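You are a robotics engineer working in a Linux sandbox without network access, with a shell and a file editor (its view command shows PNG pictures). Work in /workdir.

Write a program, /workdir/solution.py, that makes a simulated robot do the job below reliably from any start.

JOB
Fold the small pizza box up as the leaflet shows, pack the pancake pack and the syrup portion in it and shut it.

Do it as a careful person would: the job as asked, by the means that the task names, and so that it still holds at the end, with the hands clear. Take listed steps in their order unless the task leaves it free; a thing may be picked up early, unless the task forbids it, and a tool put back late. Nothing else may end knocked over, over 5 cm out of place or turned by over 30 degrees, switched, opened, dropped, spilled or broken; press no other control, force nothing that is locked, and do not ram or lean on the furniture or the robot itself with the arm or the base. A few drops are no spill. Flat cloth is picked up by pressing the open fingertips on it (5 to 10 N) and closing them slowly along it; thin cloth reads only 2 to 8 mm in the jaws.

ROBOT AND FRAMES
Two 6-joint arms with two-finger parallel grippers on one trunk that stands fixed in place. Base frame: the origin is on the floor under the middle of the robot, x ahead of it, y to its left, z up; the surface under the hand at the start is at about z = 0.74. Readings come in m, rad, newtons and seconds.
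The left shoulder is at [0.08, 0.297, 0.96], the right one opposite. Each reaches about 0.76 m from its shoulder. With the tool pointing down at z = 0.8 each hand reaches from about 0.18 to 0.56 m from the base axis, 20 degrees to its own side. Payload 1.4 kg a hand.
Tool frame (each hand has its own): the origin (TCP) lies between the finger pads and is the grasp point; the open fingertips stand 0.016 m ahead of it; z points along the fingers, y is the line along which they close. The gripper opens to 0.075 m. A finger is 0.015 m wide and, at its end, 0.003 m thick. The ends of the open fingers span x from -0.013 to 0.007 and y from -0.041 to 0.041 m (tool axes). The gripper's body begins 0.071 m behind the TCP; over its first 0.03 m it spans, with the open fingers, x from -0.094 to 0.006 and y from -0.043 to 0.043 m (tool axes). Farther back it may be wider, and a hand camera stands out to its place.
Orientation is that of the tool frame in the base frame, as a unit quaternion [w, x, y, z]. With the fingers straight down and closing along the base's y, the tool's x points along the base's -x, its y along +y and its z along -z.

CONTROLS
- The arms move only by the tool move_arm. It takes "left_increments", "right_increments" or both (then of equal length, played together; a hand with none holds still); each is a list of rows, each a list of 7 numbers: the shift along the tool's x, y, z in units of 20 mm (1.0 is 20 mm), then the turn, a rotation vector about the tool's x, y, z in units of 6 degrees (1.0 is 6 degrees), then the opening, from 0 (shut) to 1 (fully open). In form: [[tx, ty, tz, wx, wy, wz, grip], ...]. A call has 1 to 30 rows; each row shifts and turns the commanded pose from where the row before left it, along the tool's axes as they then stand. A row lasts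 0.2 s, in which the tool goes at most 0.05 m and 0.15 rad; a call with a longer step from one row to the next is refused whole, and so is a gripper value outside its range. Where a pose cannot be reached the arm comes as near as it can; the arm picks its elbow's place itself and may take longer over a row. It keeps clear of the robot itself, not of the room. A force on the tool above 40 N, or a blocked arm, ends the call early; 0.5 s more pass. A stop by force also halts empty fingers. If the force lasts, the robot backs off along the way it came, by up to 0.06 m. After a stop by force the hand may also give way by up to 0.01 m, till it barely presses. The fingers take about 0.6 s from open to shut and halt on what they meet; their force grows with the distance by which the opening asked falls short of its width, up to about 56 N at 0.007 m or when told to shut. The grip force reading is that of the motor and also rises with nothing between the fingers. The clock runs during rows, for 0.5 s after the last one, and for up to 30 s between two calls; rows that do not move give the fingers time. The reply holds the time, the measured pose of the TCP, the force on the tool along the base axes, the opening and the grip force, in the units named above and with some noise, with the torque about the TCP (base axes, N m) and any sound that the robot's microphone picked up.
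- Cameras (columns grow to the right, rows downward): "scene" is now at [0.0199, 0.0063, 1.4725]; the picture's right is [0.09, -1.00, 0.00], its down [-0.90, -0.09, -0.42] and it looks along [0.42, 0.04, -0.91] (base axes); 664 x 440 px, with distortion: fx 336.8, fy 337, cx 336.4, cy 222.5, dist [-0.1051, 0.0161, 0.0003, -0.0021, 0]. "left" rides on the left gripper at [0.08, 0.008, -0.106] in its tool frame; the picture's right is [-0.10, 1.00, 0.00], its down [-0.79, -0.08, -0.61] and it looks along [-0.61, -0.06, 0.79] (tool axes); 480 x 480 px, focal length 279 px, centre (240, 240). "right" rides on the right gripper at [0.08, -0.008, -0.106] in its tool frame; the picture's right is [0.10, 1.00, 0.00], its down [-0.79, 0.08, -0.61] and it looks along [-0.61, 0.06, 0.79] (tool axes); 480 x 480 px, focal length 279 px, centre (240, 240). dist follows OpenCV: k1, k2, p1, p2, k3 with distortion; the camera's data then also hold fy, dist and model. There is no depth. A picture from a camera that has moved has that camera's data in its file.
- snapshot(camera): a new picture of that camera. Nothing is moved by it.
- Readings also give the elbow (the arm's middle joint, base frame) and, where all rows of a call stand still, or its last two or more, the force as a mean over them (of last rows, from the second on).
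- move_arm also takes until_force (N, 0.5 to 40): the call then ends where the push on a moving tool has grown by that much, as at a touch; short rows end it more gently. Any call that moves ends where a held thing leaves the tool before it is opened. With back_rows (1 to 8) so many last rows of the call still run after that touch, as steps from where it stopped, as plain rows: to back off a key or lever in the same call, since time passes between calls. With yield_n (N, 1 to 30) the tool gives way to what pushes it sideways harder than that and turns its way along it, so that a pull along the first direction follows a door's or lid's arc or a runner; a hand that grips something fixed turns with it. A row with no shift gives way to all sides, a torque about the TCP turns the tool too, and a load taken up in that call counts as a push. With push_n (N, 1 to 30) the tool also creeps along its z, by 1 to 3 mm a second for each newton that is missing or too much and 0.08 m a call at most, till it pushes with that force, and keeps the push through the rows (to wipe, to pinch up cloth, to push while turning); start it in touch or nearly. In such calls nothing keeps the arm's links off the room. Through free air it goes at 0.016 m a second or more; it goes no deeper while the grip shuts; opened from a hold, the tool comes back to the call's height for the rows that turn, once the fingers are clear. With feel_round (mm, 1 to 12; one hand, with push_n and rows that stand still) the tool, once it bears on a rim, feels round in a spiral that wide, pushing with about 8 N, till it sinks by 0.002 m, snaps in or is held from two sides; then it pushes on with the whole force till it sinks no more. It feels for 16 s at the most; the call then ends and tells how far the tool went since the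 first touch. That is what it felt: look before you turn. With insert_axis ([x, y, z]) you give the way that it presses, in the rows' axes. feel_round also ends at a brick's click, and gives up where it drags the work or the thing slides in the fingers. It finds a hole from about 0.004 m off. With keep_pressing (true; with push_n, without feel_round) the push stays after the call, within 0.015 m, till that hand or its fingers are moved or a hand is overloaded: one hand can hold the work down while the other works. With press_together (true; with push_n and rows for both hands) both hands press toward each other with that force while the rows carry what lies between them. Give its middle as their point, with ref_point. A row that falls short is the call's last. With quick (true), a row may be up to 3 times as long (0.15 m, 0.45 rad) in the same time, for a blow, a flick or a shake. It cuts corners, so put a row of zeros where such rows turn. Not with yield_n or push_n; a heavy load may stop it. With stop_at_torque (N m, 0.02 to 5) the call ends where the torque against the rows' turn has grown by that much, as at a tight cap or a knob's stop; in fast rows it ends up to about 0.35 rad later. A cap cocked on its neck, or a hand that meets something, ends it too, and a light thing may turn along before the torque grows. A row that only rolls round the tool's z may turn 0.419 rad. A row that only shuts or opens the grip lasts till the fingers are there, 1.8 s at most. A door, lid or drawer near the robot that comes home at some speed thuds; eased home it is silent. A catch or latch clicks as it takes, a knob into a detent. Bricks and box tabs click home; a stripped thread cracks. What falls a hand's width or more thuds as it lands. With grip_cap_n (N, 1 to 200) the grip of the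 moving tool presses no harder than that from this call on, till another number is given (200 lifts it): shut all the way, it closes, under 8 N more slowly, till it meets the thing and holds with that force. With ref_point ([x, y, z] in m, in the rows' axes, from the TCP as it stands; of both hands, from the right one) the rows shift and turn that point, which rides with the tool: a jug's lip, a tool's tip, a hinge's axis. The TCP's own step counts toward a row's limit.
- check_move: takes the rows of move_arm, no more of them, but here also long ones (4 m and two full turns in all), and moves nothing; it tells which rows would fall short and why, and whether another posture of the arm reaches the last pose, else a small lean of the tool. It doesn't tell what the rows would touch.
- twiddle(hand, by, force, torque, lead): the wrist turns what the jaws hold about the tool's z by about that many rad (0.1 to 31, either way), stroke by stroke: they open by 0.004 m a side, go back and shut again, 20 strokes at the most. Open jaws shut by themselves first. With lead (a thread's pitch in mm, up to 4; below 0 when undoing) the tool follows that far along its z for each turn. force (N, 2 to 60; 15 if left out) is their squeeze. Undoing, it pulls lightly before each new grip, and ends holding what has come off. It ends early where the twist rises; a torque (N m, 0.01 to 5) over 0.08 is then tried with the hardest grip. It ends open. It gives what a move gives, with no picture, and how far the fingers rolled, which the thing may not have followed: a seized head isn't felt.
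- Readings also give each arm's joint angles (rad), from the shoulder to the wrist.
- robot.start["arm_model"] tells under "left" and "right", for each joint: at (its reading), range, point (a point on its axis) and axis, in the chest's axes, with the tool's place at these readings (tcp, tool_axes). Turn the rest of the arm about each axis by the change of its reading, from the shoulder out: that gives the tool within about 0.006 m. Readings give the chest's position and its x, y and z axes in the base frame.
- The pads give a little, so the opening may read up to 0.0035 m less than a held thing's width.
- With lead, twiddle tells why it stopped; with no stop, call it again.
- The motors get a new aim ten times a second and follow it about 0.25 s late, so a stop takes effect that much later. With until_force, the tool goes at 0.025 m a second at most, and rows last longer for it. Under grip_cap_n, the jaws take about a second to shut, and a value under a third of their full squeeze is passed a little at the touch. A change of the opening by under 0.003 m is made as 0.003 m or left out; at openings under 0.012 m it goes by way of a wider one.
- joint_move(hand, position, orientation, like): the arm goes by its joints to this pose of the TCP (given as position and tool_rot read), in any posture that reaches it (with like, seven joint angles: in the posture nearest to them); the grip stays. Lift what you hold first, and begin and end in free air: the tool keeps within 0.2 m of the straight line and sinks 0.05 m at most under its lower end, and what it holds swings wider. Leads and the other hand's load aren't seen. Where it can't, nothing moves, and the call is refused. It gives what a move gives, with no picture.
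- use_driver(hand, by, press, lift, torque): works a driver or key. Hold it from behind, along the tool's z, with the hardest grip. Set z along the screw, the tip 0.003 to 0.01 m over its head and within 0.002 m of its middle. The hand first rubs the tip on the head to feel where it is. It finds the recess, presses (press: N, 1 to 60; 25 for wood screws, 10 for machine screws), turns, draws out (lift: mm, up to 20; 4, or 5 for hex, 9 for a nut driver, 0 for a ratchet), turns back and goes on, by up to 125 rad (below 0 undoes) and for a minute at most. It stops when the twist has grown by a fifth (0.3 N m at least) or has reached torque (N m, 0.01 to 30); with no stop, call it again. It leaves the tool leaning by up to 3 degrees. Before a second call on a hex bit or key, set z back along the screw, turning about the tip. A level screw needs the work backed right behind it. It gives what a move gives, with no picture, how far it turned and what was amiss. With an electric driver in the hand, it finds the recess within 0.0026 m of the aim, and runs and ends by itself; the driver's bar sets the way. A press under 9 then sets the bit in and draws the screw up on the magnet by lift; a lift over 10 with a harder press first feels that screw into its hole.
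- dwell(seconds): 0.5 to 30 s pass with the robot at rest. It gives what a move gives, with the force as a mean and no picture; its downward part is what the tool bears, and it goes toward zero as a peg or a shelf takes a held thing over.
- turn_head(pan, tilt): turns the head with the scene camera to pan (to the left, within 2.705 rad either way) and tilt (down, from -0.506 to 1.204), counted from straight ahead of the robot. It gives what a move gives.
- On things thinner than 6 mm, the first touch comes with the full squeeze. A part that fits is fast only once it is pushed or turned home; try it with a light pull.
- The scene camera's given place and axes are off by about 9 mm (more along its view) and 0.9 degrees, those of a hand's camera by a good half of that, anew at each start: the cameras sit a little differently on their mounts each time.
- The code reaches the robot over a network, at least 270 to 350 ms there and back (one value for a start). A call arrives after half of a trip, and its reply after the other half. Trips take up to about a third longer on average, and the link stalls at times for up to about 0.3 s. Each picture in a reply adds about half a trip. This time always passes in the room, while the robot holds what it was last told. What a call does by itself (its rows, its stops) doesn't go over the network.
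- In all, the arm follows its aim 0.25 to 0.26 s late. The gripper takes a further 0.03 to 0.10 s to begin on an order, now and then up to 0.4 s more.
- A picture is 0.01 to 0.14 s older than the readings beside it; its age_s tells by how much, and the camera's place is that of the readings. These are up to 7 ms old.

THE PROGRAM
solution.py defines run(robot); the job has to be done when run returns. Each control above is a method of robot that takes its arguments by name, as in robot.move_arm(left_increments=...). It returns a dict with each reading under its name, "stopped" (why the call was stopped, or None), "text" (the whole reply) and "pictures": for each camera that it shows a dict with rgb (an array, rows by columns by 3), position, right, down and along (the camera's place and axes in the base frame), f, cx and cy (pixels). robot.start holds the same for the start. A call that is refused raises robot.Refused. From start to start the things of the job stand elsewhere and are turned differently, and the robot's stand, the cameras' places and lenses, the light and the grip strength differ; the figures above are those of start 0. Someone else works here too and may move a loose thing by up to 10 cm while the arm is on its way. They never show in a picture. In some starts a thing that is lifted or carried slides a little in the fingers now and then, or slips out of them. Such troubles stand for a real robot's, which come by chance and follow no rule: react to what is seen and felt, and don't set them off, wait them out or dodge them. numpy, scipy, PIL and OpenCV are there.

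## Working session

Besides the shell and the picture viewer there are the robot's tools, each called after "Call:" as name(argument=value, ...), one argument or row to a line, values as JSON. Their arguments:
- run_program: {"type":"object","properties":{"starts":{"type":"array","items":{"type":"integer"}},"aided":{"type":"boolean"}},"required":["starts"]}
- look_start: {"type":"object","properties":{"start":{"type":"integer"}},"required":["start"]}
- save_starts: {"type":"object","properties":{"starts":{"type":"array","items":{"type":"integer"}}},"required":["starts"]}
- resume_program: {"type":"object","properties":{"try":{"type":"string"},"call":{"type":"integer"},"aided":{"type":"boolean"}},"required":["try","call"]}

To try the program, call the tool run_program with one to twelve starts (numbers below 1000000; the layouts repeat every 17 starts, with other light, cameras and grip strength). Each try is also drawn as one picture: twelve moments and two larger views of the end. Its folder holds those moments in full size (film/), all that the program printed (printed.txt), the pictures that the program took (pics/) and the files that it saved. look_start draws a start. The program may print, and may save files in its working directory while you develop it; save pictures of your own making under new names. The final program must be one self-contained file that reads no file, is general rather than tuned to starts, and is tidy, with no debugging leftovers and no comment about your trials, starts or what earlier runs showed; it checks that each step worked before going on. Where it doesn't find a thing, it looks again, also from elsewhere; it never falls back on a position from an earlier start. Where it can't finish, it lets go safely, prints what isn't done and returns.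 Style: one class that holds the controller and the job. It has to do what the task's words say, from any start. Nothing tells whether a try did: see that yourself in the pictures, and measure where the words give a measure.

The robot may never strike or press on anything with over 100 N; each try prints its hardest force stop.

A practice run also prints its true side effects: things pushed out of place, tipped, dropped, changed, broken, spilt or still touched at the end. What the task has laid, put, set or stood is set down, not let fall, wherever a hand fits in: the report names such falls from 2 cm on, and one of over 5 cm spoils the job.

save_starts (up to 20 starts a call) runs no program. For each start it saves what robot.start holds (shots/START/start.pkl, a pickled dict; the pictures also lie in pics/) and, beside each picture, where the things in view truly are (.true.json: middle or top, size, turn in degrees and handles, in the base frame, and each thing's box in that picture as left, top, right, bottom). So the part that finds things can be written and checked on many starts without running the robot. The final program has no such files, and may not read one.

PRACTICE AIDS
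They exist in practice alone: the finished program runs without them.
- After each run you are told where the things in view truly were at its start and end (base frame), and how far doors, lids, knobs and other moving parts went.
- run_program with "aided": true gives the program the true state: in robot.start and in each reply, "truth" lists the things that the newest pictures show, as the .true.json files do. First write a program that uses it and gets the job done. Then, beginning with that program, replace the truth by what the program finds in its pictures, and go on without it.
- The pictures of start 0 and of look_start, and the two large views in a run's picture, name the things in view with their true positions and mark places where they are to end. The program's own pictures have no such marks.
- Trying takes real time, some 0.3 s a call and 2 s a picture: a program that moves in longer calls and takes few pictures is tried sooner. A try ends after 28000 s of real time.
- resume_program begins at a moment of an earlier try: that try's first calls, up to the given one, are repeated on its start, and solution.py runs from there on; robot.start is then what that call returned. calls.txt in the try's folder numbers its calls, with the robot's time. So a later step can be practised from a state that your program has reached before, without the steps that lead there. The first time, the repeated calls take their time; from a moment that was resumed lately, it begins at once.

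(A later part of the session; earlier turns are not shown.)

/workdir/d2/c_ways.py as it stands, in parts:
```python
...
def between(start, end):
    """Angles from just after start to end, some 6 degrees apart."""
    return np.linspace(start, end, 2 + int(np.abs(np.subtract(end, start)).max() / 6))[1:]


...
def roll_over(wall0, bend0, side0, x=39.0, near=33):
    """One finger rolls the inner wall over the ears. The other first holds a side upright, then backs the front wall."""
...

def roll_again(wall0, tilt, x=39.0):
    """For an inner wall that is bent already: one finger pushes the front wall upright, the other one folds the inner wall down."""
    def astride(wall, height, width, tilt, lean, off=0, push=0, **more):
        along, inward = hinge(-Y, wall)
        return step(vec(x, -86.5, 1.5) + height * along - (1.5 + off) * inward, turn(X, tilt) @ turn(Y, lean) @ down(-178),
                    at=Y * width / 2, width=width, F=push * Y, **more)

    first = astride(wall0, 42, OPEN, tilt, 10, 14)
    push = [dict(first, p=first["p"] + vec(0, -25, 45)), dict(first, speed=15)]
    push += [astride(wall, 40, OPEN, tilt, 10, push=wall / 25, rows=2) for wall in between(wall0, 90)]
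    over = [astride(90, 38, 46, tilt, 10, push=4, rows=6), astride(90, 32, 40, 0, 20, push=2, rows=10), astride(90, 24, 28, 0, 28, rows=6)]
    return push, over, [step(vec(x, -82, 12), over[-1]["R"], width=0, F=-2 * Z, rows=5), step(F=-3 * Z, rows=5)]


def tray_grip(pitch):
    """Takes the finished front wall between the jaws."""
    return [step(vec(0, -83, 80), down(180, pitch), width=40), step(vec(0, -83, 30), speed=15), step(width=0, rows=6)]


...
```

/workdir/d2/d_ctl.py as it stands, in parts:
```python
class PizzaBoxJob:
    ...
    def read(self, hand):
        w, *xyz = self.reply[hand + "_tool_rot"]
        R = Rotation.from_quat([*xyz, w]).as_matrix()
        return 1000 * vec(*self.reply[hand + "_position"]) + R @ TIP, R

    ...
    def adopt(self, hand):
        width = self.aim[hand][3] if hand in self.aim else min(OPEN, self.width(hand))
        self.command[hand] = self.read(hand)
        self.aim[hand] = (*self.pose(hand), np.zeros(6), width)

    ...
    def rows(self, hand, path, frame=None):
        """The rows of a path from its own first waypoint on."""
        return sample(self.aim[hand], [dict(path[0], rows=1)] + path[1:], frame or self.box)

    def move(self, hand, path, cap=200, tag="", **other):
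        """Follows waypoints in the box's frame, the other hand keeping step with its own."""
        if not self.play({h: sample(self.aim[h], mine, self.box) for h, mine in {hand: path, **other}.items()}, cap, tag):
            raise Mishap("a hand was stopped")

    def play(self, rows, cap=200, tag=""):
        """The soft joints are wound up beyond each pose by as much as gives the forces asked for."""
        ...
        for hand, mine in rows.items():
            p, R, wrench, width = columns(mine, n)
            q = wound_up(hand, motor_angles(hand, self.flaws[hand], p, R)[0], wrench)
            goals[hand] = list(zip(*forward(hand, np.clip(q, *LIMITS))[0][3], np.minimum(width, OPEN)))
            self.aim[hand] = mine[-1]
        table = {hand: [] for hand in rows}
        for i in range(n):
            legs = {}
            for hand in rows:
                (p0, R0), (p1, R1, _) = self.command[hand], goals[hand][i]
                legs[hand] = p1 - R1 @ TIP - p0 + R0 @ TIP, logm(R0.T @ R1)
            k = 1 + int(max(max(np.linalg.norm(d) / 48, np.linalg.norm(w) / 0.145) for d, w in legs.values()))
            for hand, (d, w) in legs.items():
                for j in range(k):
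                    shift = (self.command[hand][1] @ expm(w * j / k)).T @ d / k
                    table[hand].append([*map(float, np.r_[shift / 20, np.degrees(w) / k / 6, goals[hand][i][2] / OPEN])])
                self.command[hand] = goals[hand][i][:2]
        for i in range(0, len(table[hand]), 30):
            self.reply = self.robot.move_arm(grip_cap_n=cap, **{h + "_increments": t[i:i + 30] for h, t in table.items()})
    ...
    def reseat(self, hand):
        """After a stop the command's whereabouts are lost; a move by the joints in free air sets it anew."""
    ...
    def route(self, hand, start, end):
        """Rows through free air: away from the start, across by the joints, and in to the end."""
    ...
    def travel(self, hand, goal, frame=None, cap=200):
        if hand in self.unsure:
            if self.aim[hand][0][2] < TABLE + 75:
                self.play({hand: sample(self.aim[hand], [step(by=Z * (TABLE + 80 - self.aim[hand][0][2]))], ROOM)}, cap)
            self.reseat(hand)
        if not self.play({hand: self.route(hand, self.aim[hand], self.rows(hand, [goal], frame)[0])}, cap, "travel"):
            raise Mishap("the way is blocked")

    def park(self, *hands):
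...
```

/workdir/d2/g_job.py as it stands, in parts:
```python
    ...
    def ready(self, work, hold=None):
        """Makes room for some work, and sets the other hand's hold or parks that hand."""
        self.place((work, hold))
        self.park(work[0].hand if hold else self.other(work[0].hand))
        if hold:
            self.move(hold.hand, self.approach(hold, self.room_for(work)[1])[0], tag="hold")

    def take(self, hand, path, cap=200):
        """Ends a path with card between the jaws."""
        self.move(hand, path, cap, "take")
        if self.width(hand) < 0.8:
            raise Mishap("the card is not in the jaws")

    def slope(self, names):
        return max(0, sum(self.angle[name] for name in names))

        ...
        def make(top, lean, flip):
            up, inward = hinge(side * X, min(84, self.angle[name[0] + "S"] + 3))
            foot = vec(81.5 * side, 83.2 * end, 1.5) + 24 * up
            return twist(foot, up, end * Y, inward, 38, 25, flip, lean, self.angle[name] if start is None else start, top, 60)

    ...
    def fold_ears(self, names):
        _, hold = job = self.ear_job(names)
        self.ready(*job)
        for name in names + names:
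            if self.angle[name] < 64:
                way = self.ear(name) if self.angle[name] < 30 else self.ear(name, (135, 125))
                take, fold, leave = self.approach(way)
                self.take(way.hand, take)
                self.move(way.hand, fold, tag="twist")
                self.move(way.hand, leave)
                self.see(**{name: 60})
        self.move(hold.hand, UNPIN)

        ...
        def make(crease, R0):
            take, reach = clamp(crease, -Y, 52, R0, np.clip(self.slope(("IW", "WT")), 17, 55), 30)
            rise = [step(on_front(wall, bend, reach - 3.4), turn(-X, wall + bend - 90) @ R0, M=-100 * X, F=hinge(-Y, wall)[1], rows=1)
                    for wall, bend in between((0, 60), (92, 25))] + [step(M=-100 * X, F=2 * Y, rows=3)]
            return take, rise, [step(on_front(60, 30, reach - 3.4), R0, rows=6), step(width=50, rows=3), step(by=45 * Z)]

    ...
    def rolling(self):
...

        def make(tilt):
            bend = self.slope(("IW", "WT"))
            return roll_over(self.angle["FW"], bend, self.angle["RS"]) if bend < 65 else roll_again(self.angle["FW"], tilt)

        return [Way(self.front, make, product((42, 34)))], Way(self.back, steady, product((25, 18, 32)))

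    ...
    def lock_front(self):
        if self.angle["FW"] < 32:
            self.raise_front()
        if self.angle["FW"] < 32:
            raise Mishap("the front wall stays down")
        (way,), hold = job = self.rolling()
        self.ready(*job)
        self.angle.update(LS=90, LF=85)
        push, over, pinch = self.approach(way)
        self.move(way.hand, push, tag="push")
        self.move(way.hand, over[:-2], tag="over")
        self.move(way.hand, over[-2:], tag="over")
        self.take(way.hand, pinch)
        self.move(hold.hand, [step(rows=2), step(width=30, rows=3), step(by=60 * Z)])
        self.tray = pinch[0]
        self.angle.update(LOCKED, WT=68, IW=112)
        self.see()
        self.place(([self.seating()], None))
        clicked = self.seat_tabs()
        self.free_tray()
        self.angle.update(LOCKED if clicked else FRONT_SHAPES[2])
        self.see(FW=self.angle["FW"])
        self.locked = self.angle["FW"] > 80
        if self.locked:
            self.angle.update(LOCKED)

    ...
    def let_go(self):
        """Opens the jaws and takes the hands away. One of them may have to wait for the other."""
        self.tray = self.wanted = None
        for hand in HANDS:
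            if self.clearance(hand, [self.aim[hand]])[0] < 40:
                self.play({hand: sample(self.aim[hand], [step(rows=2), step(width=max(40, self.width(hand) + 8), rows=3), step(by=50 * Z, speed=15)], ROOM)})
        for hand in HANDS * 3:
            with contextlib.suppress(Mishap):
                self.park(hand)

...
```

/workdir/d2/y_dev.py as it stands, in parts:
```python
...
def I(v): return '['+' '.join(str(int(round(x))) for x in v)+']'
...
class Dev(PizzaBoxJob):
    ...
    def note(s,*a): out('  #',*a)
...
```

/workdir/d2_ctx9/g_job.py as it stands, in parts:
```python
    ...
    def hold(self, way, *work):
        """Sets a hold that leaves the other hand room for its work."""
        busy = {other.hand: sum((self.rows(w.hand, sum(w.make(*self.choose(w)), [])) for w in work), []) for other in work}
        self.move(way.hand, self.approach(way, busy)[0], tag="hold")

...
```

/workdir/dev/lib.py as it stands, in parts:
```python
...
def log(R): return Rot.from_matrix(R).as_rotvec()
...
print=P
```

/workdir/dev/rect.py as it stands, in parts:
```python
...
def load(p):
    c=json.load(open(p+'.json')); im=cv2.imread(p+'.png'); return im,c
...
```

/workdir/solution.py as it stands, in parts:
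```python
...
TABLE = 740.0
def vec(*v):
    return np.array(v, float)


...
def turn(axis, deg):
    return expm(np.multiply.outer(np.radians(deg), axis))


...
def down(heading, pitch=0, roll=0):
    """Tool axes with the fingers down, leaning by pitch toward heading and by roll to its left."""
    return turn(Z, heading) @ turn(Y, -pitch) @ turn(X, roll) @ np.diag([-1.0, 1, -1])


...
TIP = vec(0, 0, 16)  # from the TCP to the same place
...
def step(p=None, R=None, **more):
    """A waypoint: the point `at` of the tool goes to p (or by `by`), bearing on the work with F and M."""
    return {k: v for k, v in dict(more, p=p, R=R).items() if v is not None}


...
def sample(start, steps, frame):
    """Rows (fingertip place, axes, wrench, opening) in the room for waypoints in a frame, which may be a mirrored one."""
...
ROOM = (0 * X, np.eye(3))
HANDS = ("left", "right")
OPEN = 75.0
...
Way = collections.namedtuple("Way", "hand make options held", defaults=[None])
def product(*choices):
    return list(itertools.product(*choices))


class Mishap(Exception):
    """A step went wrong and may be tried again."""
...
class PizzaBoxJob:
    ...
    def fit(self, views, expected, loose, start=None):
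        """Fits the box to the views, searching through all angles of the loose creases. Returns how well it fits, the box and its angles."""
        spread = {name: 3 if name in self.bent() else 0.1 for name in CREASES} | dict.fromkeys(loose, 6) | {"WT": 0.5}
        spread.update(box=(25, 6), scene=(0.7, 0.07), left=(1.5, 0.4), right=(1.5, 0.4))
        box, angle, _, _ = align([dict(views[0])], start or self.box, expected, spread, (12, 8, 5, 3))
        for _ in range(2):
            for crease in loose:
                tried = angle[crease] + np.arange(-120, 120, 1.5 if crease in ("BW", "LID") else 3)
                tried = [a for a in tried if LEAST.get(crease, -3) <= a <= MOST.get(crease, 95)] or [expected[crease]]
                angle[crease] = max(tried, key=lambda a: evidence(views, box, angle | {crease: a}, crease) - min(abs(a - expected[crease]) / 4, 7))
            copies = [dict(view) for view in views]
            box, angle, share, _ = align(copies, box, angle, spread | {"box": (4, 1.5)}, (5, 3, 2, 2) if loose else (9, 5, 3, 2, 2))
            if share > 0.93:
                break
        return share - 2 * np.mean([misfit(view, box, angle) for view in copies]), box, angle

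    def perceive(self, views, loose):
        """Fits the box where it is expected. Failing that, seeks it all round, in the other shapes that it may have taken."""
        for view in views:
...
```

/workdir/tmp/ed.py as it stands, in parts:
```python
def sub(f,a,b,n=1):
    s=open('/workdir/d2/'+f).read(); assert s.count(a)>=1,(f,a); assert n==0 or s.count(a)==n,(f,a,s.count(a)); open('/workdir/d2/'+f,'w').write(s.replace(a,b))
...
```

```bash
cd /workdir; cp -r d2 d2_bak15; cat tmp/ed.py; cat > tmp/e1.py <<'EOF'
exec(open('tmp/ed.py').read())
between('d2/c_ways.py','def roll_again','def tray_grip','''def roll_again(wall0, lean, x=39.0):
    """For an inner wall that is bent already, the jaws push the front wall and a side upright across their corner.

    One finger stays on the front wall, and the other one climbs onto the inner wall and folds it down.
    """
    def astride(x, y, width, spin, tilt=0, lean=0, z=31, **more):
        R = turn(Z, -spin) @ turn(X, tilt) @ turn(Y, lean) @ down(-178)
        return step(vec(x, y - 7 * np.sin(np.radians(spin)), z), R, at=Y * width / 2, width=width, **more)

    def corner(wall, width, spin, **more):
        s, c = np.sin(np.radians(spin)), np.cos(np.radians(spin))
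        return astride(83 + 7 * c - width * s, -88 - 51 * np.cos(np.radians(wall)), width, spin, lean=lean, **more)

    first = corner(wall0 - 20, OPEN, 24)
    push = [dict(first, p=first["p"] + vec(32, 0, 55)), dict(first, p=first["p"] + 32 * X, speed=15), corner(wall0, 71, 24, F=-2 * X, speed=10)]
    push += [corner(wall0 + (90 - wall0) * u, 71 - 25 * u, 24 + 34 * u, F=3 * u * Y - 2 * X, rows=2) for u in np.linspace(0, 1, 7)[1:]]
    over = [astride(48, -88, 46 + 16 * u, 58, 36 * u, lean, F=3 * Y, rows=2) for u in (0.25, 0.5, 0.75, 1)]
    over += [astride(x, -88, 50, 0, 38, lean, F=3 * Y, rows=9)]
    over += [astride(x, -88, 50 - 20 * u, 0, 38 - 38 * u, lean + (28 - lean) * u, F=2 * Y - 5 * u * Z, rows=3) for u in np.linspace(0, 1, 6)[1:]]
    return push, over, [step(vec(x, -82, 12), over[-1]["R"], width=0, F=-2 * Z, rows=5), step(F=-3 * Z, rows=5)]


''')
sub('d2/g_job.py','''        def make(tilt):
            bend = self.slope(("IW", "WT"))
            return roll_over(self.angle["FW"], bend, self.angle["RS"]) if bend < 65 else roll_again(self.angle["FW"], tilt)

        return [Way(self.front, make, product((42, 34)))]''','''        def make(lean):
            bend = self.slope(("IW", "WT"))
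            return roll_over(self.angle["FW"], bend, self.angle["RS"]) if bend < 65 else roll_again(self.angle["FW"], lean)

        return [Way(self.front, make, product((5, 15)))]''')
sub('d2/g_job.py','''        self.move(way.hand, push, tag="push")
        self.move(way.hand, over[:-2], tag="over")
        self.move(way.hand, over[-2:], tag="over")
''','''        self.move(way.hand, push[:3], tag="push")
        self.move(way.hand, push[3:], tag="push")
        self.move(way.hand, over[:4], tag="over")
        self.move(way.hand, over[4:-4], tag="over")
        self.move(way.hand, over[-4:-2], tag="over")
        self.move(way.hand, over[-2:], tag="over")
''')
sub('d2/g_job.py','''        self.ready(*job)
        self.angle.update(LS=90, LF=85)
''','''        self.ready(*job)
        self.check_grip(hold.hand)
        self.angle.update(LS=90, LF=85)
''')
sub('d2/g_job.py','''        self.move(hand, path, cap, "take")
        if self.width''','''        self.move(hand, path, cap, "take")
        self.check_grip(hand)

    def check_grip(self, hand):
        if self.width''')
sub('d2/d_ctl.py','''            for hand in rows:
                self.adopt(hand)
                self.unsure.add(hand)''','''            for hand in HANDS:
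                self.adopt(hand)
                self.unsure.add(hand)''')
sub('d2/d_ctl.py','''        if hand in self.unsure:
            if self.aim[hand][0][2] < TABLE + 75:
                self.play({hand: sample(self.aim[hand], [step(by=Z * (TABLE + 80 - self.aim[hand][0][2]))], ROOM)}, cap)
            self.reseat(hand)
        if not self.play({hand: self.route(hand, self.aim[hand], self.rows(hand, [goal], frame)[0])}, cap, "travel"):
            raise Mishap("the way is blocked")
''','''        for _ in range(2):
            if hand in self.unsure:
                if self.aim[hand][0][2] < TABLE + 75:
                    self.play({hand: sample(self.aim[hand], [step(by=Z * (TABLE + 80 - self.aim[hand][0][2]))], ROOM)}, cap)
                self.reseat(hand)
            if not self.play({hand: self.route(hand, self.aim[hand], self.rows(hand, [goal], frame)[0])}, cap, "travel"):
                raise Mishap("the way is blocked")
            if np.linalg.norm(self.read(hand)[0] - self.command[hand][0]) < 14:
                return
            self.note("astray", I(self.read(hand)[0] - self.command[hand][0]))
            self.adopt(hand)
            self.unsure.add(hand)
''')
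EOF
python3 tmp/e1.py; cat d2/x.sh d2/b.sh; sed -n 1,60p d2/y_dev.py | cut -c1-220
python3 - <<'EOF'
import pickle,glob,numpy as np
exec(open('/workdir/solution.py').read().split('class Dev')[0])
for run in ['111_start3','111_start11','111_start2']:
    L=pickle.load(open(glob.glob('/workdir/runs/%s/log.pkl'%run)[0],'rb'))
    E=[]
    for l in L:
        if l['tag']=='travel':
            m=l['memo']; r=l['r']
            e=[]
            for h in HANDS:
                w,*xyz=r[h+'_tool_rot']; R=Rotation.from_quat([*xyz,w]).as_matrix()
                if np.abs(m['aim'][h][2]).max()<.1: e.append(np.linalg.norm(1000*vec(*r[h+'_position'])+R@TIP-m['command'][h][0]))
            E.append(max(e))
    print(run,np.percentile(E,[50,90,99,100]).round(1))
EOF
```

```text
def sub(f,a,b,n=1):
    s=open('/workdir/d2/'+f).read(); assert s.count(a)>=1,(f,a); assert n==0 or s.count(a)==n,(f,a,s.count(a)); open('/workdir/d2/'+f,'w').write(s.replace(a,b))
def between(f,a,b,new):
    s=open('/workdir/d2/'+f).read(); i=s.index(a); k=s.index(b,i+1) if b else len(s); open('/workdir/d2/'+f,'w').write(s[:i]+new+s[k:])
#!/bin/bash
# x.sh eN run call : build an experiment that resumes there
cd /workdir; cat d2/[a-y]_*.py d2/$1.py > solution.py; echo "RES=('$2',$3)" >> solution.py; python3 -c "import ast;ast.parse(open('solution.py').read())"
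#!/bin/bash
cd /workdir; cat d2/[a-y]_*.py d2/$1.py > solution.py; python3 -c "import ast;ast.parse(open('solution.py').read())"

import pickle,time
np.set_printoptions(precision=0,suppress=True,linewidth=200)
SHORT={'right side':'RS','left side':'LS','right front ear':'RF','left front ear':'LF','right back ear':'RB','left back ear':'LB','front wall':'FW','wall top':'WT','inner wall':'IW','back wall':'BW','lid':'LID','right li
def out(*a): open('out.txt','a').write(' '.join(map(str,a)).replace('. ',' ').replace('.]',']').replace('np.float64','').replace('np.int64','')+'\n')
def I(v): return '['+' '.join(str(int(round(x))) for x in v)+']'
QUIET=True
CAMS=('scene','left','right')
class Dev(PizzaBoxJob):
    def __init__(s,robot):
        s.logs=[]; s.T={k:0 for k in SHORT.values()}; s.tr={}; s.ncall=0; s.fresh=set(); s.front,s.back=HANDS
        class Rb:
            start=robot.start if len(robot.start.get('pictures',()))==3 else pickle.load(open('/workdir/shots/15/start.pkl','rb')); Refused=robot.Refused
            def __getattr__(_,k):
                def f(**a):
                    r=getattr(robot,k)(**a); s.ncall+=1; s.absorb(r); s.last=r; return r
                return f
        s.absorb(robot.start)
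        PizzaBoxJob.__init__(s,Rb())
    def absorb(s,r):
        s.fresh=set()
        for t in r.get('truth') or []:
            n=t['name'].replace('small pizza box ',''); s.tr[n]=t; s.fresh.add(SHORT.get(n,n))
            if n in SHORT: s.T[SHORT[n]]=t['now']
    def trueangles(s):
        sw={'RS':'LS','RF':'LF','RB':'LB','RW':'LW'}; sw.update({v:k for k,v in sw.items()})
        return dict(s.T) if s.front=='left' else {sw.get(k,k):v for k,v in s.T.items()}
    def truebox(s):
        t=s.tr['small pizza box']; return vec(t['centre'][0]*1000,t['centre'][1]*1000,TABLE),turn(Z,t['yaw'])*(1 if s.front=='left' else vec(-1,1,1))
    def memo(s): return pickle.loads(pickle.dumps({k:v for k,v in vars(s).items() if k not in('robot','logs','reply','last') and not callable(v)}))
    def look(s,name):
        v=PizzaBoxJob.look(s,name)
        s.logs.append(dict(cam=name,n=s.ncall,pic=s.last['pictures'][name],r={k:x for k,x in s.reply.items() if k not in('pictures','truth','arm_model','text')},memo=s.memo()))
        return v
    def calibrate(s,views):
        PizzaBoxJob.calibrate(s,views)
        if not s.tr: return
        c,C=s.truebox(); Q=s.box[1]@C.T; s.gauge=(s.box[0]-Q@c,Q); out('gauge',I(s.box[0]-c),'chi2 %.1f'%(s.debug**2).mean(),len(views))
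    def mapped(s,p,R): return s.gauge[0]+s.gauge[1]@p,s.gauge[1]@R
    def truething(s,n): t=s.tr[n]; return s.mapped(vec(t['centre'][0]*1000,t['centre'][1]*1000,TABLE),turn(Z,t['yaw']))
    def see(s,least=.62,**guess):
        s.angle.update(guess); s.worked.update(guess); s.guess=guess; k=len(s.logs); was=s.box[0]
        try: views=PizzaBoxJob.see(s,least,**guess)
        except Mishap: out('   see[%d]'%s.ncall,s.state(),'sh%.2f'%s.share,'ERR lost'); raise
        fr=set().union(*[l['memo']['fresh'] for l in s.logs[k:]]); s.logs.append(dict(n=s.ncall,memo=s.memo(),r=s.logs[-1]['r'],seen=1)); bad=''
        if s.tr:
            if s.front!='left': fr={ {'R':'L','L':'R'}[k[0]]+k[1] if k in('RS','LS','RF','LF','RB','LB','RW','LW') else k for k in fr}
            box=s.mapped(*s.truebox()); A=s.trueangles(); d=(s.box[0]-box[0])@box[1]; Q=box[1].T@s.box[1]; dy=np.degrees(np.arctan2(Q[1,0],Q[0,0]))
            e={k:s.angle[k]-A[k] for k in A if k in fr}
            if 'IW' in e: e['IW']+=s.angle['WT']-A['WT']
            e.pop('WT',0); bad=' '.join('%s%+d'%kv for kv in e.items() if abs(kv[1])>5)
            if 'small pizza box' in fr and (np.abs(d).max()>3 or abs(dy)>1.2): bad+=' d%s y%.1f'%(I(d[:2]),dy)
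            for n in s.things:
                d=np.linalg.norm(s.things[n][0]-s.truething(n)[0])
                if n in fr and d>12: bad+=' %s%d'%(n[:3],d)
        if np.linalg.norm(was-s.box[0])>12: bad+=' MOVED%d'%np.linalg.norm(was-s.box[0])
        if guess or bad or s.share<.8: out('   see[%d]'%s.ncall,s.state() if s.tr else ' '.join('%s%.0f'%(k,v) for k,v in s.angle.items() if abs(v)>3),'sh%.2f'%s.share,'ERR '+bad if bad else '')
        return views
    def state(s):
        t=s.tr.get('small pizza box')Traceback (most recent call last):
  File "/workdir/tmp/e1.py", line 2, in <module>
    between('d2/c_ways.py','def roll_again','def tray_grip','''def roll_again(wall0, lean, x=39.0):
    ~~~~~~~^^^^^^^^^^^^^^^^^^^^^^^^^^^^^^^^^^^^^^^^^^^^^^^^^^^^^^^^^^^^^^^^^^^^^^^^^^^^^^^^^^^^^^^^
        """For an inner wall that is bent already, the jaws push the front wall and a side upright across their corner.
        ^^^^^^^^^^^^^^^^^^^^^^^^^^^^^^^^^^^^^^^^^^^^^^^^^^^^^^^^^^^^^^^^^^^^^^^^^^^^^^^^^^^^^^^^^^^^^^^^^^^^^^^^^^^^^^^
    ...<19 lines>...
    
    
    ''')
    ^^^^
  File "<string>", line 4, in between
FileNotFoundError: [Errno 2] No such file or directory: '/workdir/d2/d2/c_ways.py'
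Traceback (most recent call last):
  File "<stdin>", line 7, in <module>
KeyError: 'tag'
```

```bash
cd /workdir; sed -i "s#'d2/#'#g" tmp/e1.py; python3 tmp/e1.py; d2/x.sh e2 111_start15 267
cat > tmp/ast.py <<'EOF'
import pickle,glob,numpy as np
exec(open('/workdir/solution.py').read().split('class Dev')[0])
for run in ['111_start3','111_start11','111_start2']:
    L=pickle.load(open(glob.glob('/workdir/runs/%s/log.pkl'%run)[0],'rb'))
    E=[]
    for l in L:
        if l.get('tag')=='travel':
            m=l['memo']; r=l['r']
            e=[]
            for h in HANDS:
                w,*xyz=r[h+'_tool_rot']; R=Rotation.from_quat([*xyz,w]).as_matrix()
                if np.abs(m['aim'][h][2]).max()<.1: e.append(np.linalg.norm(1000*vec(*r[h+'_position'])+R@TIP-m['command'][h][0]))
            E.append(max(e))
    print(run,np.percentile(E,[50,90,99,100]).round(1))
EOF
mv tmp/ast.py tmp/astr.py; python3 tmp/astr.py
```

```text
111_start3 [4. 5. 7. 8.]
111_start11 [  3.   5. 123. 140.]
111_start2 [  2.   3. 189. 191.]
```

Call:
resume_program(
  try="111_start15",
  call=267,
  aided=true,
)

```text
start 15: the program ran to its end; ended at 968 s after 105 calls; force stops 0; side effects: none; picture: runs/114_start15/film.png
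truly, at the start (base frame, m): small pizza box middle [0.366, 0.077, 0.741], turned -177.0 degrees; pancake pack middle [0.451, 0.386, 0.751], turned 76.0 degrees; small pizza box inside top [0.366, 0.075, 0.743], turned -177.0 degrees; syrup portion middle [0.339, -0.407, 0.749], turned 131.0 degrees; small pizza box lid flap middle [0.384, -0.244, 0.741], turned to 0.0 degrees (shut 90.0, open 0.0); small pizza box right lid wing middle [0.282, -0.151, 0.741], turned to 0.0 degrees (shut 90.0, open 0.0); small pizza box inner wall middle [0.356, 0.246, 0.741], turned to -0.0 degrees (shut 90.0, open 0.0); small pizza box wall top middle [0.358, 0.218, 0.741], turned to -0.0 degrees (shut 90.0, open 0.0); small pizza box lid middle [0.378, -0.142, 0.741], turned to 0.0 degrees (shut 90.0, open 0.0); small pizza box right front ear middle [0.252, 0.183, 0.741], turned to -0.0 degrees (shut 90.0, open 0.0); small pizza box front wall middle [0.359, 0.189, 0.741], turned to -0.0 degrees (shut 90.0, open 0.0); small pizza box left lid wing middle [0.475, -0.14, 0.741], turned to 0.0 degrees (shut 90.0, open 0.0)
truly, at the end (base frame, m): small pizza box middle [0.35, 0.067, 0.741], turned -170.0 degrees; syrup portion middle [0.339, -0.407, 0.749], turned 131.0 degrees; small pizza box lid flap middle [0.403, -0.233, 0.828], turned to 10.2 degrees (shut 90.0, open 0.0); small pizza box right lid wing middle [0.292, -0.16, 0.79], turned to 0.3 degrees (shut 90.0, open 0.0); small pizza box lid middle [0.386, -0.14, 0.789], turned to -1.1 degrees (shut 90.0, open 0.0); small pizza box left lid wing middle [0.482, -0.127, 0.79], turned to 0.3 degrees (shut 90.0, open 0.0); small pizza box right side middle [0.27, 0.053, 0.767], turned to 89.2 degrees (shut 90.0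, open 0.0); small pizza box left side middle [0.431, 0.081, 0.767], turned to 89.6 degrees (shut 90.0, open 0.0); small pizza box right back ear middle [0.312, -0.025, 0.767], turned to 86.8 degrees (shut 90.0, open 0.0)
truly, parts that move: small pizza box lid flap turns from 90 (shut) to 0 (open) degrees: 0 at the start, -6.1 to 55.4 on the way, 10.2 at the end; small pizza box right lid wing turns from 90 (shut) to 0 (open) degrees: 0 at the start, 0 to 0.3 on the way, 0.3 at the end; small pizza box inner wall turns from 90 (shut) to 0 (open) degrees: -0 at the start, -0 to 108.2 on the way, 89.8 at the end; small pizza box wall top turns from 90 (shut) to 0 (open) degrees: -0 at the start, -0 to 90.6 on the way, 89.3 at the end; small pizza box lid turns from 90 (shut) to 0 (open) degrees: 0 at the start, -1.1 to 7.7 on the way, -1.1 at the end; small pizza box right front ear turns from 90 (shut) to 0 (open) degrees: -0 at the start, -0 to 90.4 on the way, 89.6 at the end; small pizza box front wall turns from 90 (shut) to 0 (open) degrees: -0 at the start, -0 to 90.5 on the way, 89.4 at the end; small pizza box left lid wing turns from 90 (shut) to 0 (open) degrees: 0 at the start, 0 to 0.4 on the way, 0.3 at the end
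locking the front wall: a hand was stopped
raising the back wall: the card is not in the jaws
```

```bash
cd /workdir; cut -c1-230 runs/114_start15/out.txt | head -70
```

```text
   see[268] box[355 25] y169 RS76 LS87 RF76 LF76 RB67 LB58 FW50 WT44 IW59 sh0.99 ERR RF+14
  # == locking the front wall 268
   see[271] box[355 25] y169 RS76 LS76 RF76 LF76 RB67 LB58 FW50 WT44 IW59 sh0.99 ERR RF+12 LF+12
hold[272] r[-82 52 35] e[-1 2 3] F[-1 -3 -12] w2/58 | box[355 25] y169 RS76 LS89 RF75 LF86 RB67 LB58 FW48 WT44 IW59  
   see[276] box[355 25] y169 RS76 LS90 RF75 LF87 RB67 LB58 FW48 WT44 IW59 sh0.99 ERR RF+12
push[277] l[81 -96 34] e[7 -5 3] F[-5 2 -2] w71/0 | box[356 25] y169 RS92 LS90 RF89 LF87 RB67 LB58 FW48 WT44 IW59  
push[278] l[66 -83 39] e[-1 -2 8] F[-2 3 -4] w46/0 | box[357 25] y169 RS90 LS90 RF90 LF90 RB67 LB58 FW90 WT49 IW58  
over[279] l[72 -79 59] e[3 1 10] F[-4 3 -3] w62/0 | box[357 25] y169 RS87 LS90 RF90 LF90 RB67 LB58 FW90 WT48 IW58  
over[280] l[47 -67 41] e[9 1 -2] F[0 2 1] w46/1 | box[356 23] y170 RS83 LS90 RF89 LF89 RB67 LB58 FW85 WT46 IW59  
over[281] l[47 -67 36] e[9 3 0] F[1 2 -3] w37/1 | box[356 23] y170 RS84 LS90 RF90 LF90 RB67 LB58 FW88 WT42 IW82  
over[282] l[46 -70 31] e[8 3 0] F[1 -1 0] w30/1 r[4 -4 0] | box[356 24] y170 RS86 LS90 RF89 LF90 RB67 LB58 FW88 WT52 IW90  stopped in row 5 (left hand): the held thing left the tool; the comman
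  # MISHAP a hand was stopped
   see[289] box[355 23] y170 RS76 LS76 RF76 LF76 RB67 LB58 FW50 WT44 IW59 sh0.99 ERR RF+13 LF+13
   see[292] box[355 23] y170 RS76 LS76 RF76 LF76 RB67 LB58 FW50 WT44 IW59 sh0.98 ERR RF+11 LF+12
hold[293] r[-82 52 35] e[0 2 2] F[1 -1 -12] w2/58 | box[355 23] y170 RS76 LS89 RF75 LF86 RB67 LB58 FW49 WT44 IW59  
   see[297] box[355 24] y170 RS76 LS89 RF75 LF86 RB67 LB58 FW49 WT44 IW59 sh1.00 ERR RF+11
push[298] l[81 -96 35] e[7 -5 3] F[-4 2 -1] w71/0 | box[355 24] y170 RS92 LS89 RF88 LF86 RB67 LB58 FW48 WT44 IW59  
push[299] l[66 -84 38] e[-1 -2 7] F[-3 4 -5] w46/0 | box[356 24] y170 RS92 LS90 RF90 LF90 RB67 LB58 FW90 WT49 IW59  
over[300] l[73 -79 58] e[4 1 9] F[-2 4 -3] w62/0 | box[356 24] y170 RS87 LS90 RF90 LF90 RB67 LB58 FW90 WT48 IW59  
over[301] l[47 -67 41] e[8 1 -2] F[0 0 0] w46/0 | box[355 22] y171 RS83 LS90 RF89 LF89 RB67 LB58 FW85 WT46 IW59  
over[302] l[45 -68 33] e[7 2 -3] F[1 1 -1] w38/1 | box[355 22] y171 RS85 LS90 RF89 LF89 RB67 LB58 FW87 WT49 IW79  
over[303] l[47 -69 27] e[8 4 -4] F[0 1 -3] w30/2 | box[355 22] y171 RS86 LS90 RF89 LF90 RB67 LB58 FW88 WT58 IW88  
take[304] l[46 -80 22] e[7 2 10] F[-8 2 -20] w9/42 | box[355 22] y171 RS88 LS90 RF90 LF90 RB67 LB58 FW90 WT72 IW108  
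  # place -47 -> 20 cost 2 [ 0 -3 -2]
slide[310] l[34 -88 22] e[-6 -3 10] F[-1 3 -8] w9/43 | box[371 -51] y155 RS88 LS90 RF90 LF90 RB67 LB58 FW90 WT72 IW108  
   see[312] box[371 -51] y155 RS88 LS89 RF90 LF90 RB67 LB58 FW90 WT72 IW108 sh0.99 ERR  MOVED14
seat[317] r[-56 -81 54] e[-1 2 -1] F[0 0 -8] | box[371 -52] y155 RS88 LS88 RF90 LF90 RB67 LB58 FW90 WT72 IW108  
  tight {'r strain': 2}
seat[318] r[-56 -78 52] e[-1 5 -3] F[-2 -2 -26] | box[371 -52] y155 RS88 LS88 RF90 LF90 RB67 LB58 FW90 WT73 IW107  
nip[319] l[51 -80 13] e[-1 -3 1] F[0 0 0] w9/11 | box[371 -53] y156 RS89 LS89 RF90 LF90 RB67 LB58 FW90 WT91 IW90 [('heard', 'click, click')] 
   see[324] box[371 -53] y156 RS89 LS89 RF90 LF90 RB67 LB58 FW89 WT89 IW90 sh0.98 
  # == raising the back wall 324
  # place -20 -> 20 cost 2 [0 2 4]
drag[329] r[82 10 34] e[0 0 2] F[0 0 -1] w2/58 | box[370 -52] y156 RS89 LS89 RF90 LF90 RB67 LB58 FW89 WT89 IW90  
slide[330] r[82 8 34] e[0 -2 1] F[-1 2 -2] w2/58 | box[370 -1] y-173 RS89 LS89 RF90 LF90 RB67 LB58 FW89 WT89 IW90  
   see[333] box[370 -1] y-172 RS89 LS89 RF90 LF90 RB67 LB58 FW89 WT89 IW90 sh0.99 
plant[337] r[1 315 3] e[1 3 1] F[-3 -6 -22] w60/13 | box[371 -5] y-172 RS89 LS89 RF90 LF90 RB67 LB58 FW89 WT89 IW90  
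roll[339] r[1 319 46] e[1 1 0] F[0 1 1] w71/0 | box[369 7] y-173 RS89 LS89 RF90 LF90 RB67 LB58 FW89 WT89 IW90 FL21  
   see[341] box[369 7] y-173 RS89 LS89 RF90 LF90 RB67 LB58 FW89 WT89 IW90 FL21 sh0.97 
take[343] r[3 321 15] e[3 6 -10] F[-1 0 0] | box[355 39] y-171 RS89 LS89 RF90 LF90 RB67 LB58 FW89 WT89 IW90 FL16  
  # MISHAP the card is not in the jaws
   see[347] box[355 39] y-171 RS89 LS89 RF90 LF90 RB67 LB58 FW89 WT89 IW90 FL16 sh0.99 ERR  MOVED34
plant[351] r[2 315 3] e[2 4 1] F[-2 -5 -21] w58/11 | box[356 35] y-171 RS89 LS89 RF90 LF90 RB67 LB58 FW89 WT89 IW90 FL16  
roll[353] r[-1 318 46] e[-1 1 0] F[-1 0 1] w72/0 | box[354 46] y-171 RS89 LS89 RF90 LF90 RB67 LB58 FW89 WT89 IW90 FL26  
   see[355] box[354 46] y-171 RS89 LS89 RF90 LF90 RB67 LB58 FW89 WT89 IW90 FL26 sh0.99 
take[357] r[-3 310 28] e[-3 -3 7] F[0 -1 -5] w2/58 | box[354 57] y-171 RS89 LS89 RF90 LF90 RB67 LB58 FW89 WT89 IW90 FL55  
tuck[362] l[2 69 2] e[2 -4 -1] F[0 1 -15] w68/0 | box[354 57] y-171 RS89 LS90 RF90 LF90 RB145 LB144 FW89 WT89 IW90 FL55  
first[363] r[1 150 241] e[1 -3 1] F[-4 0 7] w2/58 | box[354 55] y-170 RS89 LS90 RF90 LF90 RB146 LB144 FW89 WT89 IW90 BW70 LID8 FL-6  
first[364] r[-1 282 155] e[-1 -2 7] F[0 0 0] w2/58 | box[354 54] y-170 RS89 LS90 RF90 LF90 RB146 LB144 FW89 WT89 IW90 BW35 LID2 FL10  
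   see[369] box[350 67] y-170 RS89 LS90 RF90 LF90 RB87 LB86 FW89 WT89 IW90 BW22 FL10 sh1.00 
    rows = self.rows(way.hand, sum(way.make(*option), []))
                                   ~~~~~~~~^^^^^^^^^
  File "solution.py", line 1612, in <lambda>
    return Way(self.back, lambda pitch: shove(pitch, self.angle["BW"], self.angle["LID"], 55 * (self.angle["RW"] < 30)), product((20, 28, 12)))
                                        ~~~~~^^^^^^^^^^^^^^^^^^^^^^^^^^^^^^^^^^^^^^^^^^^^^^^^^^^^^^^^^^^^^^^^^^^^^^^^^^
  File "solution.py", line 764, in shove
    bend = [touch(68, 0, 85, 42), touch(90, 3, 72, 50, 2.5), touch(90, 25, 58, 58, 6, 8), touch(90, end, 48, end + 20, 5, 8)] * (end > 0)
           ~~~~~~~~~~~~~~~~~~~~~~~~~~~~~~~~~~~~~~~~~~~~~~~~~~~~~~~~~~~~~~~~~~~~~~~~~~~~~~~~~~~~~~~~~~~~~~~~~~~~~~~~~~~~~~~~~~~^~~~~~~~~~~
TypeError: can't multiply sequence by non-int of type 'numpy.bool'

END robot 952 s, real 186 s, cpu 29 s, calls 369
```

```bash
cd /workdir; python3 - <<'EOF'
import pickle,glob,numpy as np
exec(open('/workdir/solution.py').read().split('class Dev')[0])
L=pickle.load(open('/workdir/runs/114_start15/log.pkl','rb'))
for l in L:
    if l['n'] in (281,282,283,284) and 'tag' in l: print(l['n'],{k:v for k,v in l['r'].items() if k.startswith('left') and 'joint' not in k or k in('stopped','time_s')}, l['memo']['command']['left'][0])
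EOF
grep -h -o "stopped in.*" runs/*/out.txt | sed 's/[0-9]\+/N/g' | cut -c1-90 | sort | uniq -c | sort -rn | head; grep -l "held thing left" runs/*/out.txt; grep -h "held thing left" runs/*/out.txt | cut -c1-60
```

```text
281 {'stopped': None, 'time_s': 729.9, 'left_position': [0.3195, 0.0988, 0.7923], 'left_tool_rot': [0.148, 0.066, 0.976, -0.146], 'left_ft_force': [1.3, 1.9, 3.1], 'left_moment': [0.01, 0.05, -0.04], 'left_grip_width': 0.0371, 'left_finger_force': 0.9, 'left_elbow': [0.1451, 0.2489, 1.212]} [324.  91. 775.]
282 {'stopped': 'stopped in row 5 (left hand): the held thing left the tool; the commanded pose is now the measured one', 'time_s': 732.2, 'left_position': [0.3182, 0.0978, 0.7896], 'left_tool_rot': [0.226, 0.079, 0.97, -0.052], 'left_ft_force': [0.8, -1.1, 0.2], 'left_moment': [0.0, 0.0, 0.0], 'left_grip_width': 0.0304, 'left_finger_force': 1.2, 'left_elbow': [0.1319, 0.2412, 1.2139]} [318.  93. 767.]
283 {'stopped': None, 'time_s': 735.1, 'left_position': [0.3167, 0.0986, 0.839], 'left_tool_rot': [0.224, 0.08, 0.97, -0.052], 'left_ft_force': [0.3, 0.4, -0.3], 'left_moment': [-0.04, -0.04, -0.06], 'left_grip_width': 0.0405, 'left_finger_force': 0.0, 'left_elbow': [0.1019, 0.2649, 1.222]} [325.  96. 826.]
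284 {'stopped': None, 'time_s': 738.0, 'left_position': [0.3168, 0.099, 0.839], 'left_tool_rot': [0.223, 0.08, 0.97, -0.052], 'left_ft_force': [-0.3, -0.5, -0.3], 'left_moment': [0.02, -0.01, -0.01], 'left_grip_width': 0.0405, 'left_finger_force': 0.0, 'left_elbow': [0.1029, 0.2649, 1.2221]} [325.  96. 826.]
     13 stopped in row N (left hand): the force on the tool passed its limit a
     13 stopped in r', 'the arm was blocked (hand on something outside); the command')]
      8 stopped in r', 'the force on the tool passed its limit at N N (the readings')]
      3 stopped in row N (left hand): the held thing left the tool; the comma
      3 stopped in row N (left hand): the arm was blocked (hand on something o
      3 stopped in row N (left ha', 'the force on the tool passed its limit at N N (the readings a
      2 stopped in row N (right ', 'the arm was blocked (hand on something outside); the commanded
      1 stopped in row N (right hand): the held thing left the tool; the comma
      1 stopped in row N (right hand): the arm was blocked; the commanded pos
      1 stopped in row N (right hand)', 'the force on the tool passed its limit at N N (the readin
runs/086_start15/out.txt
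runs/101_start15/out.txt
runs/107_start16/out.txt
runs/114_start15/out.txt
travel[359] l[101 64 281] e[101 145 165] F[-1 2 -1] r[-20 -1
pinch[253] l[51 -91 29] e[12 -8 9] F[-1 -1 -1] w18/5 r[-2 -3
fold[56] r[80 83 12] e[23 21 -11] F[0 -1 0] r[5 20 0] | box[
over[270] l[53 -57 53] e[-8 -4 18] F[0 1 -1] w52/2 r[11 37 6
over[282] l[46 -70 31] e[8 3 0] F[1 -1 0] w30/1 r[4 -4 0] | 
```

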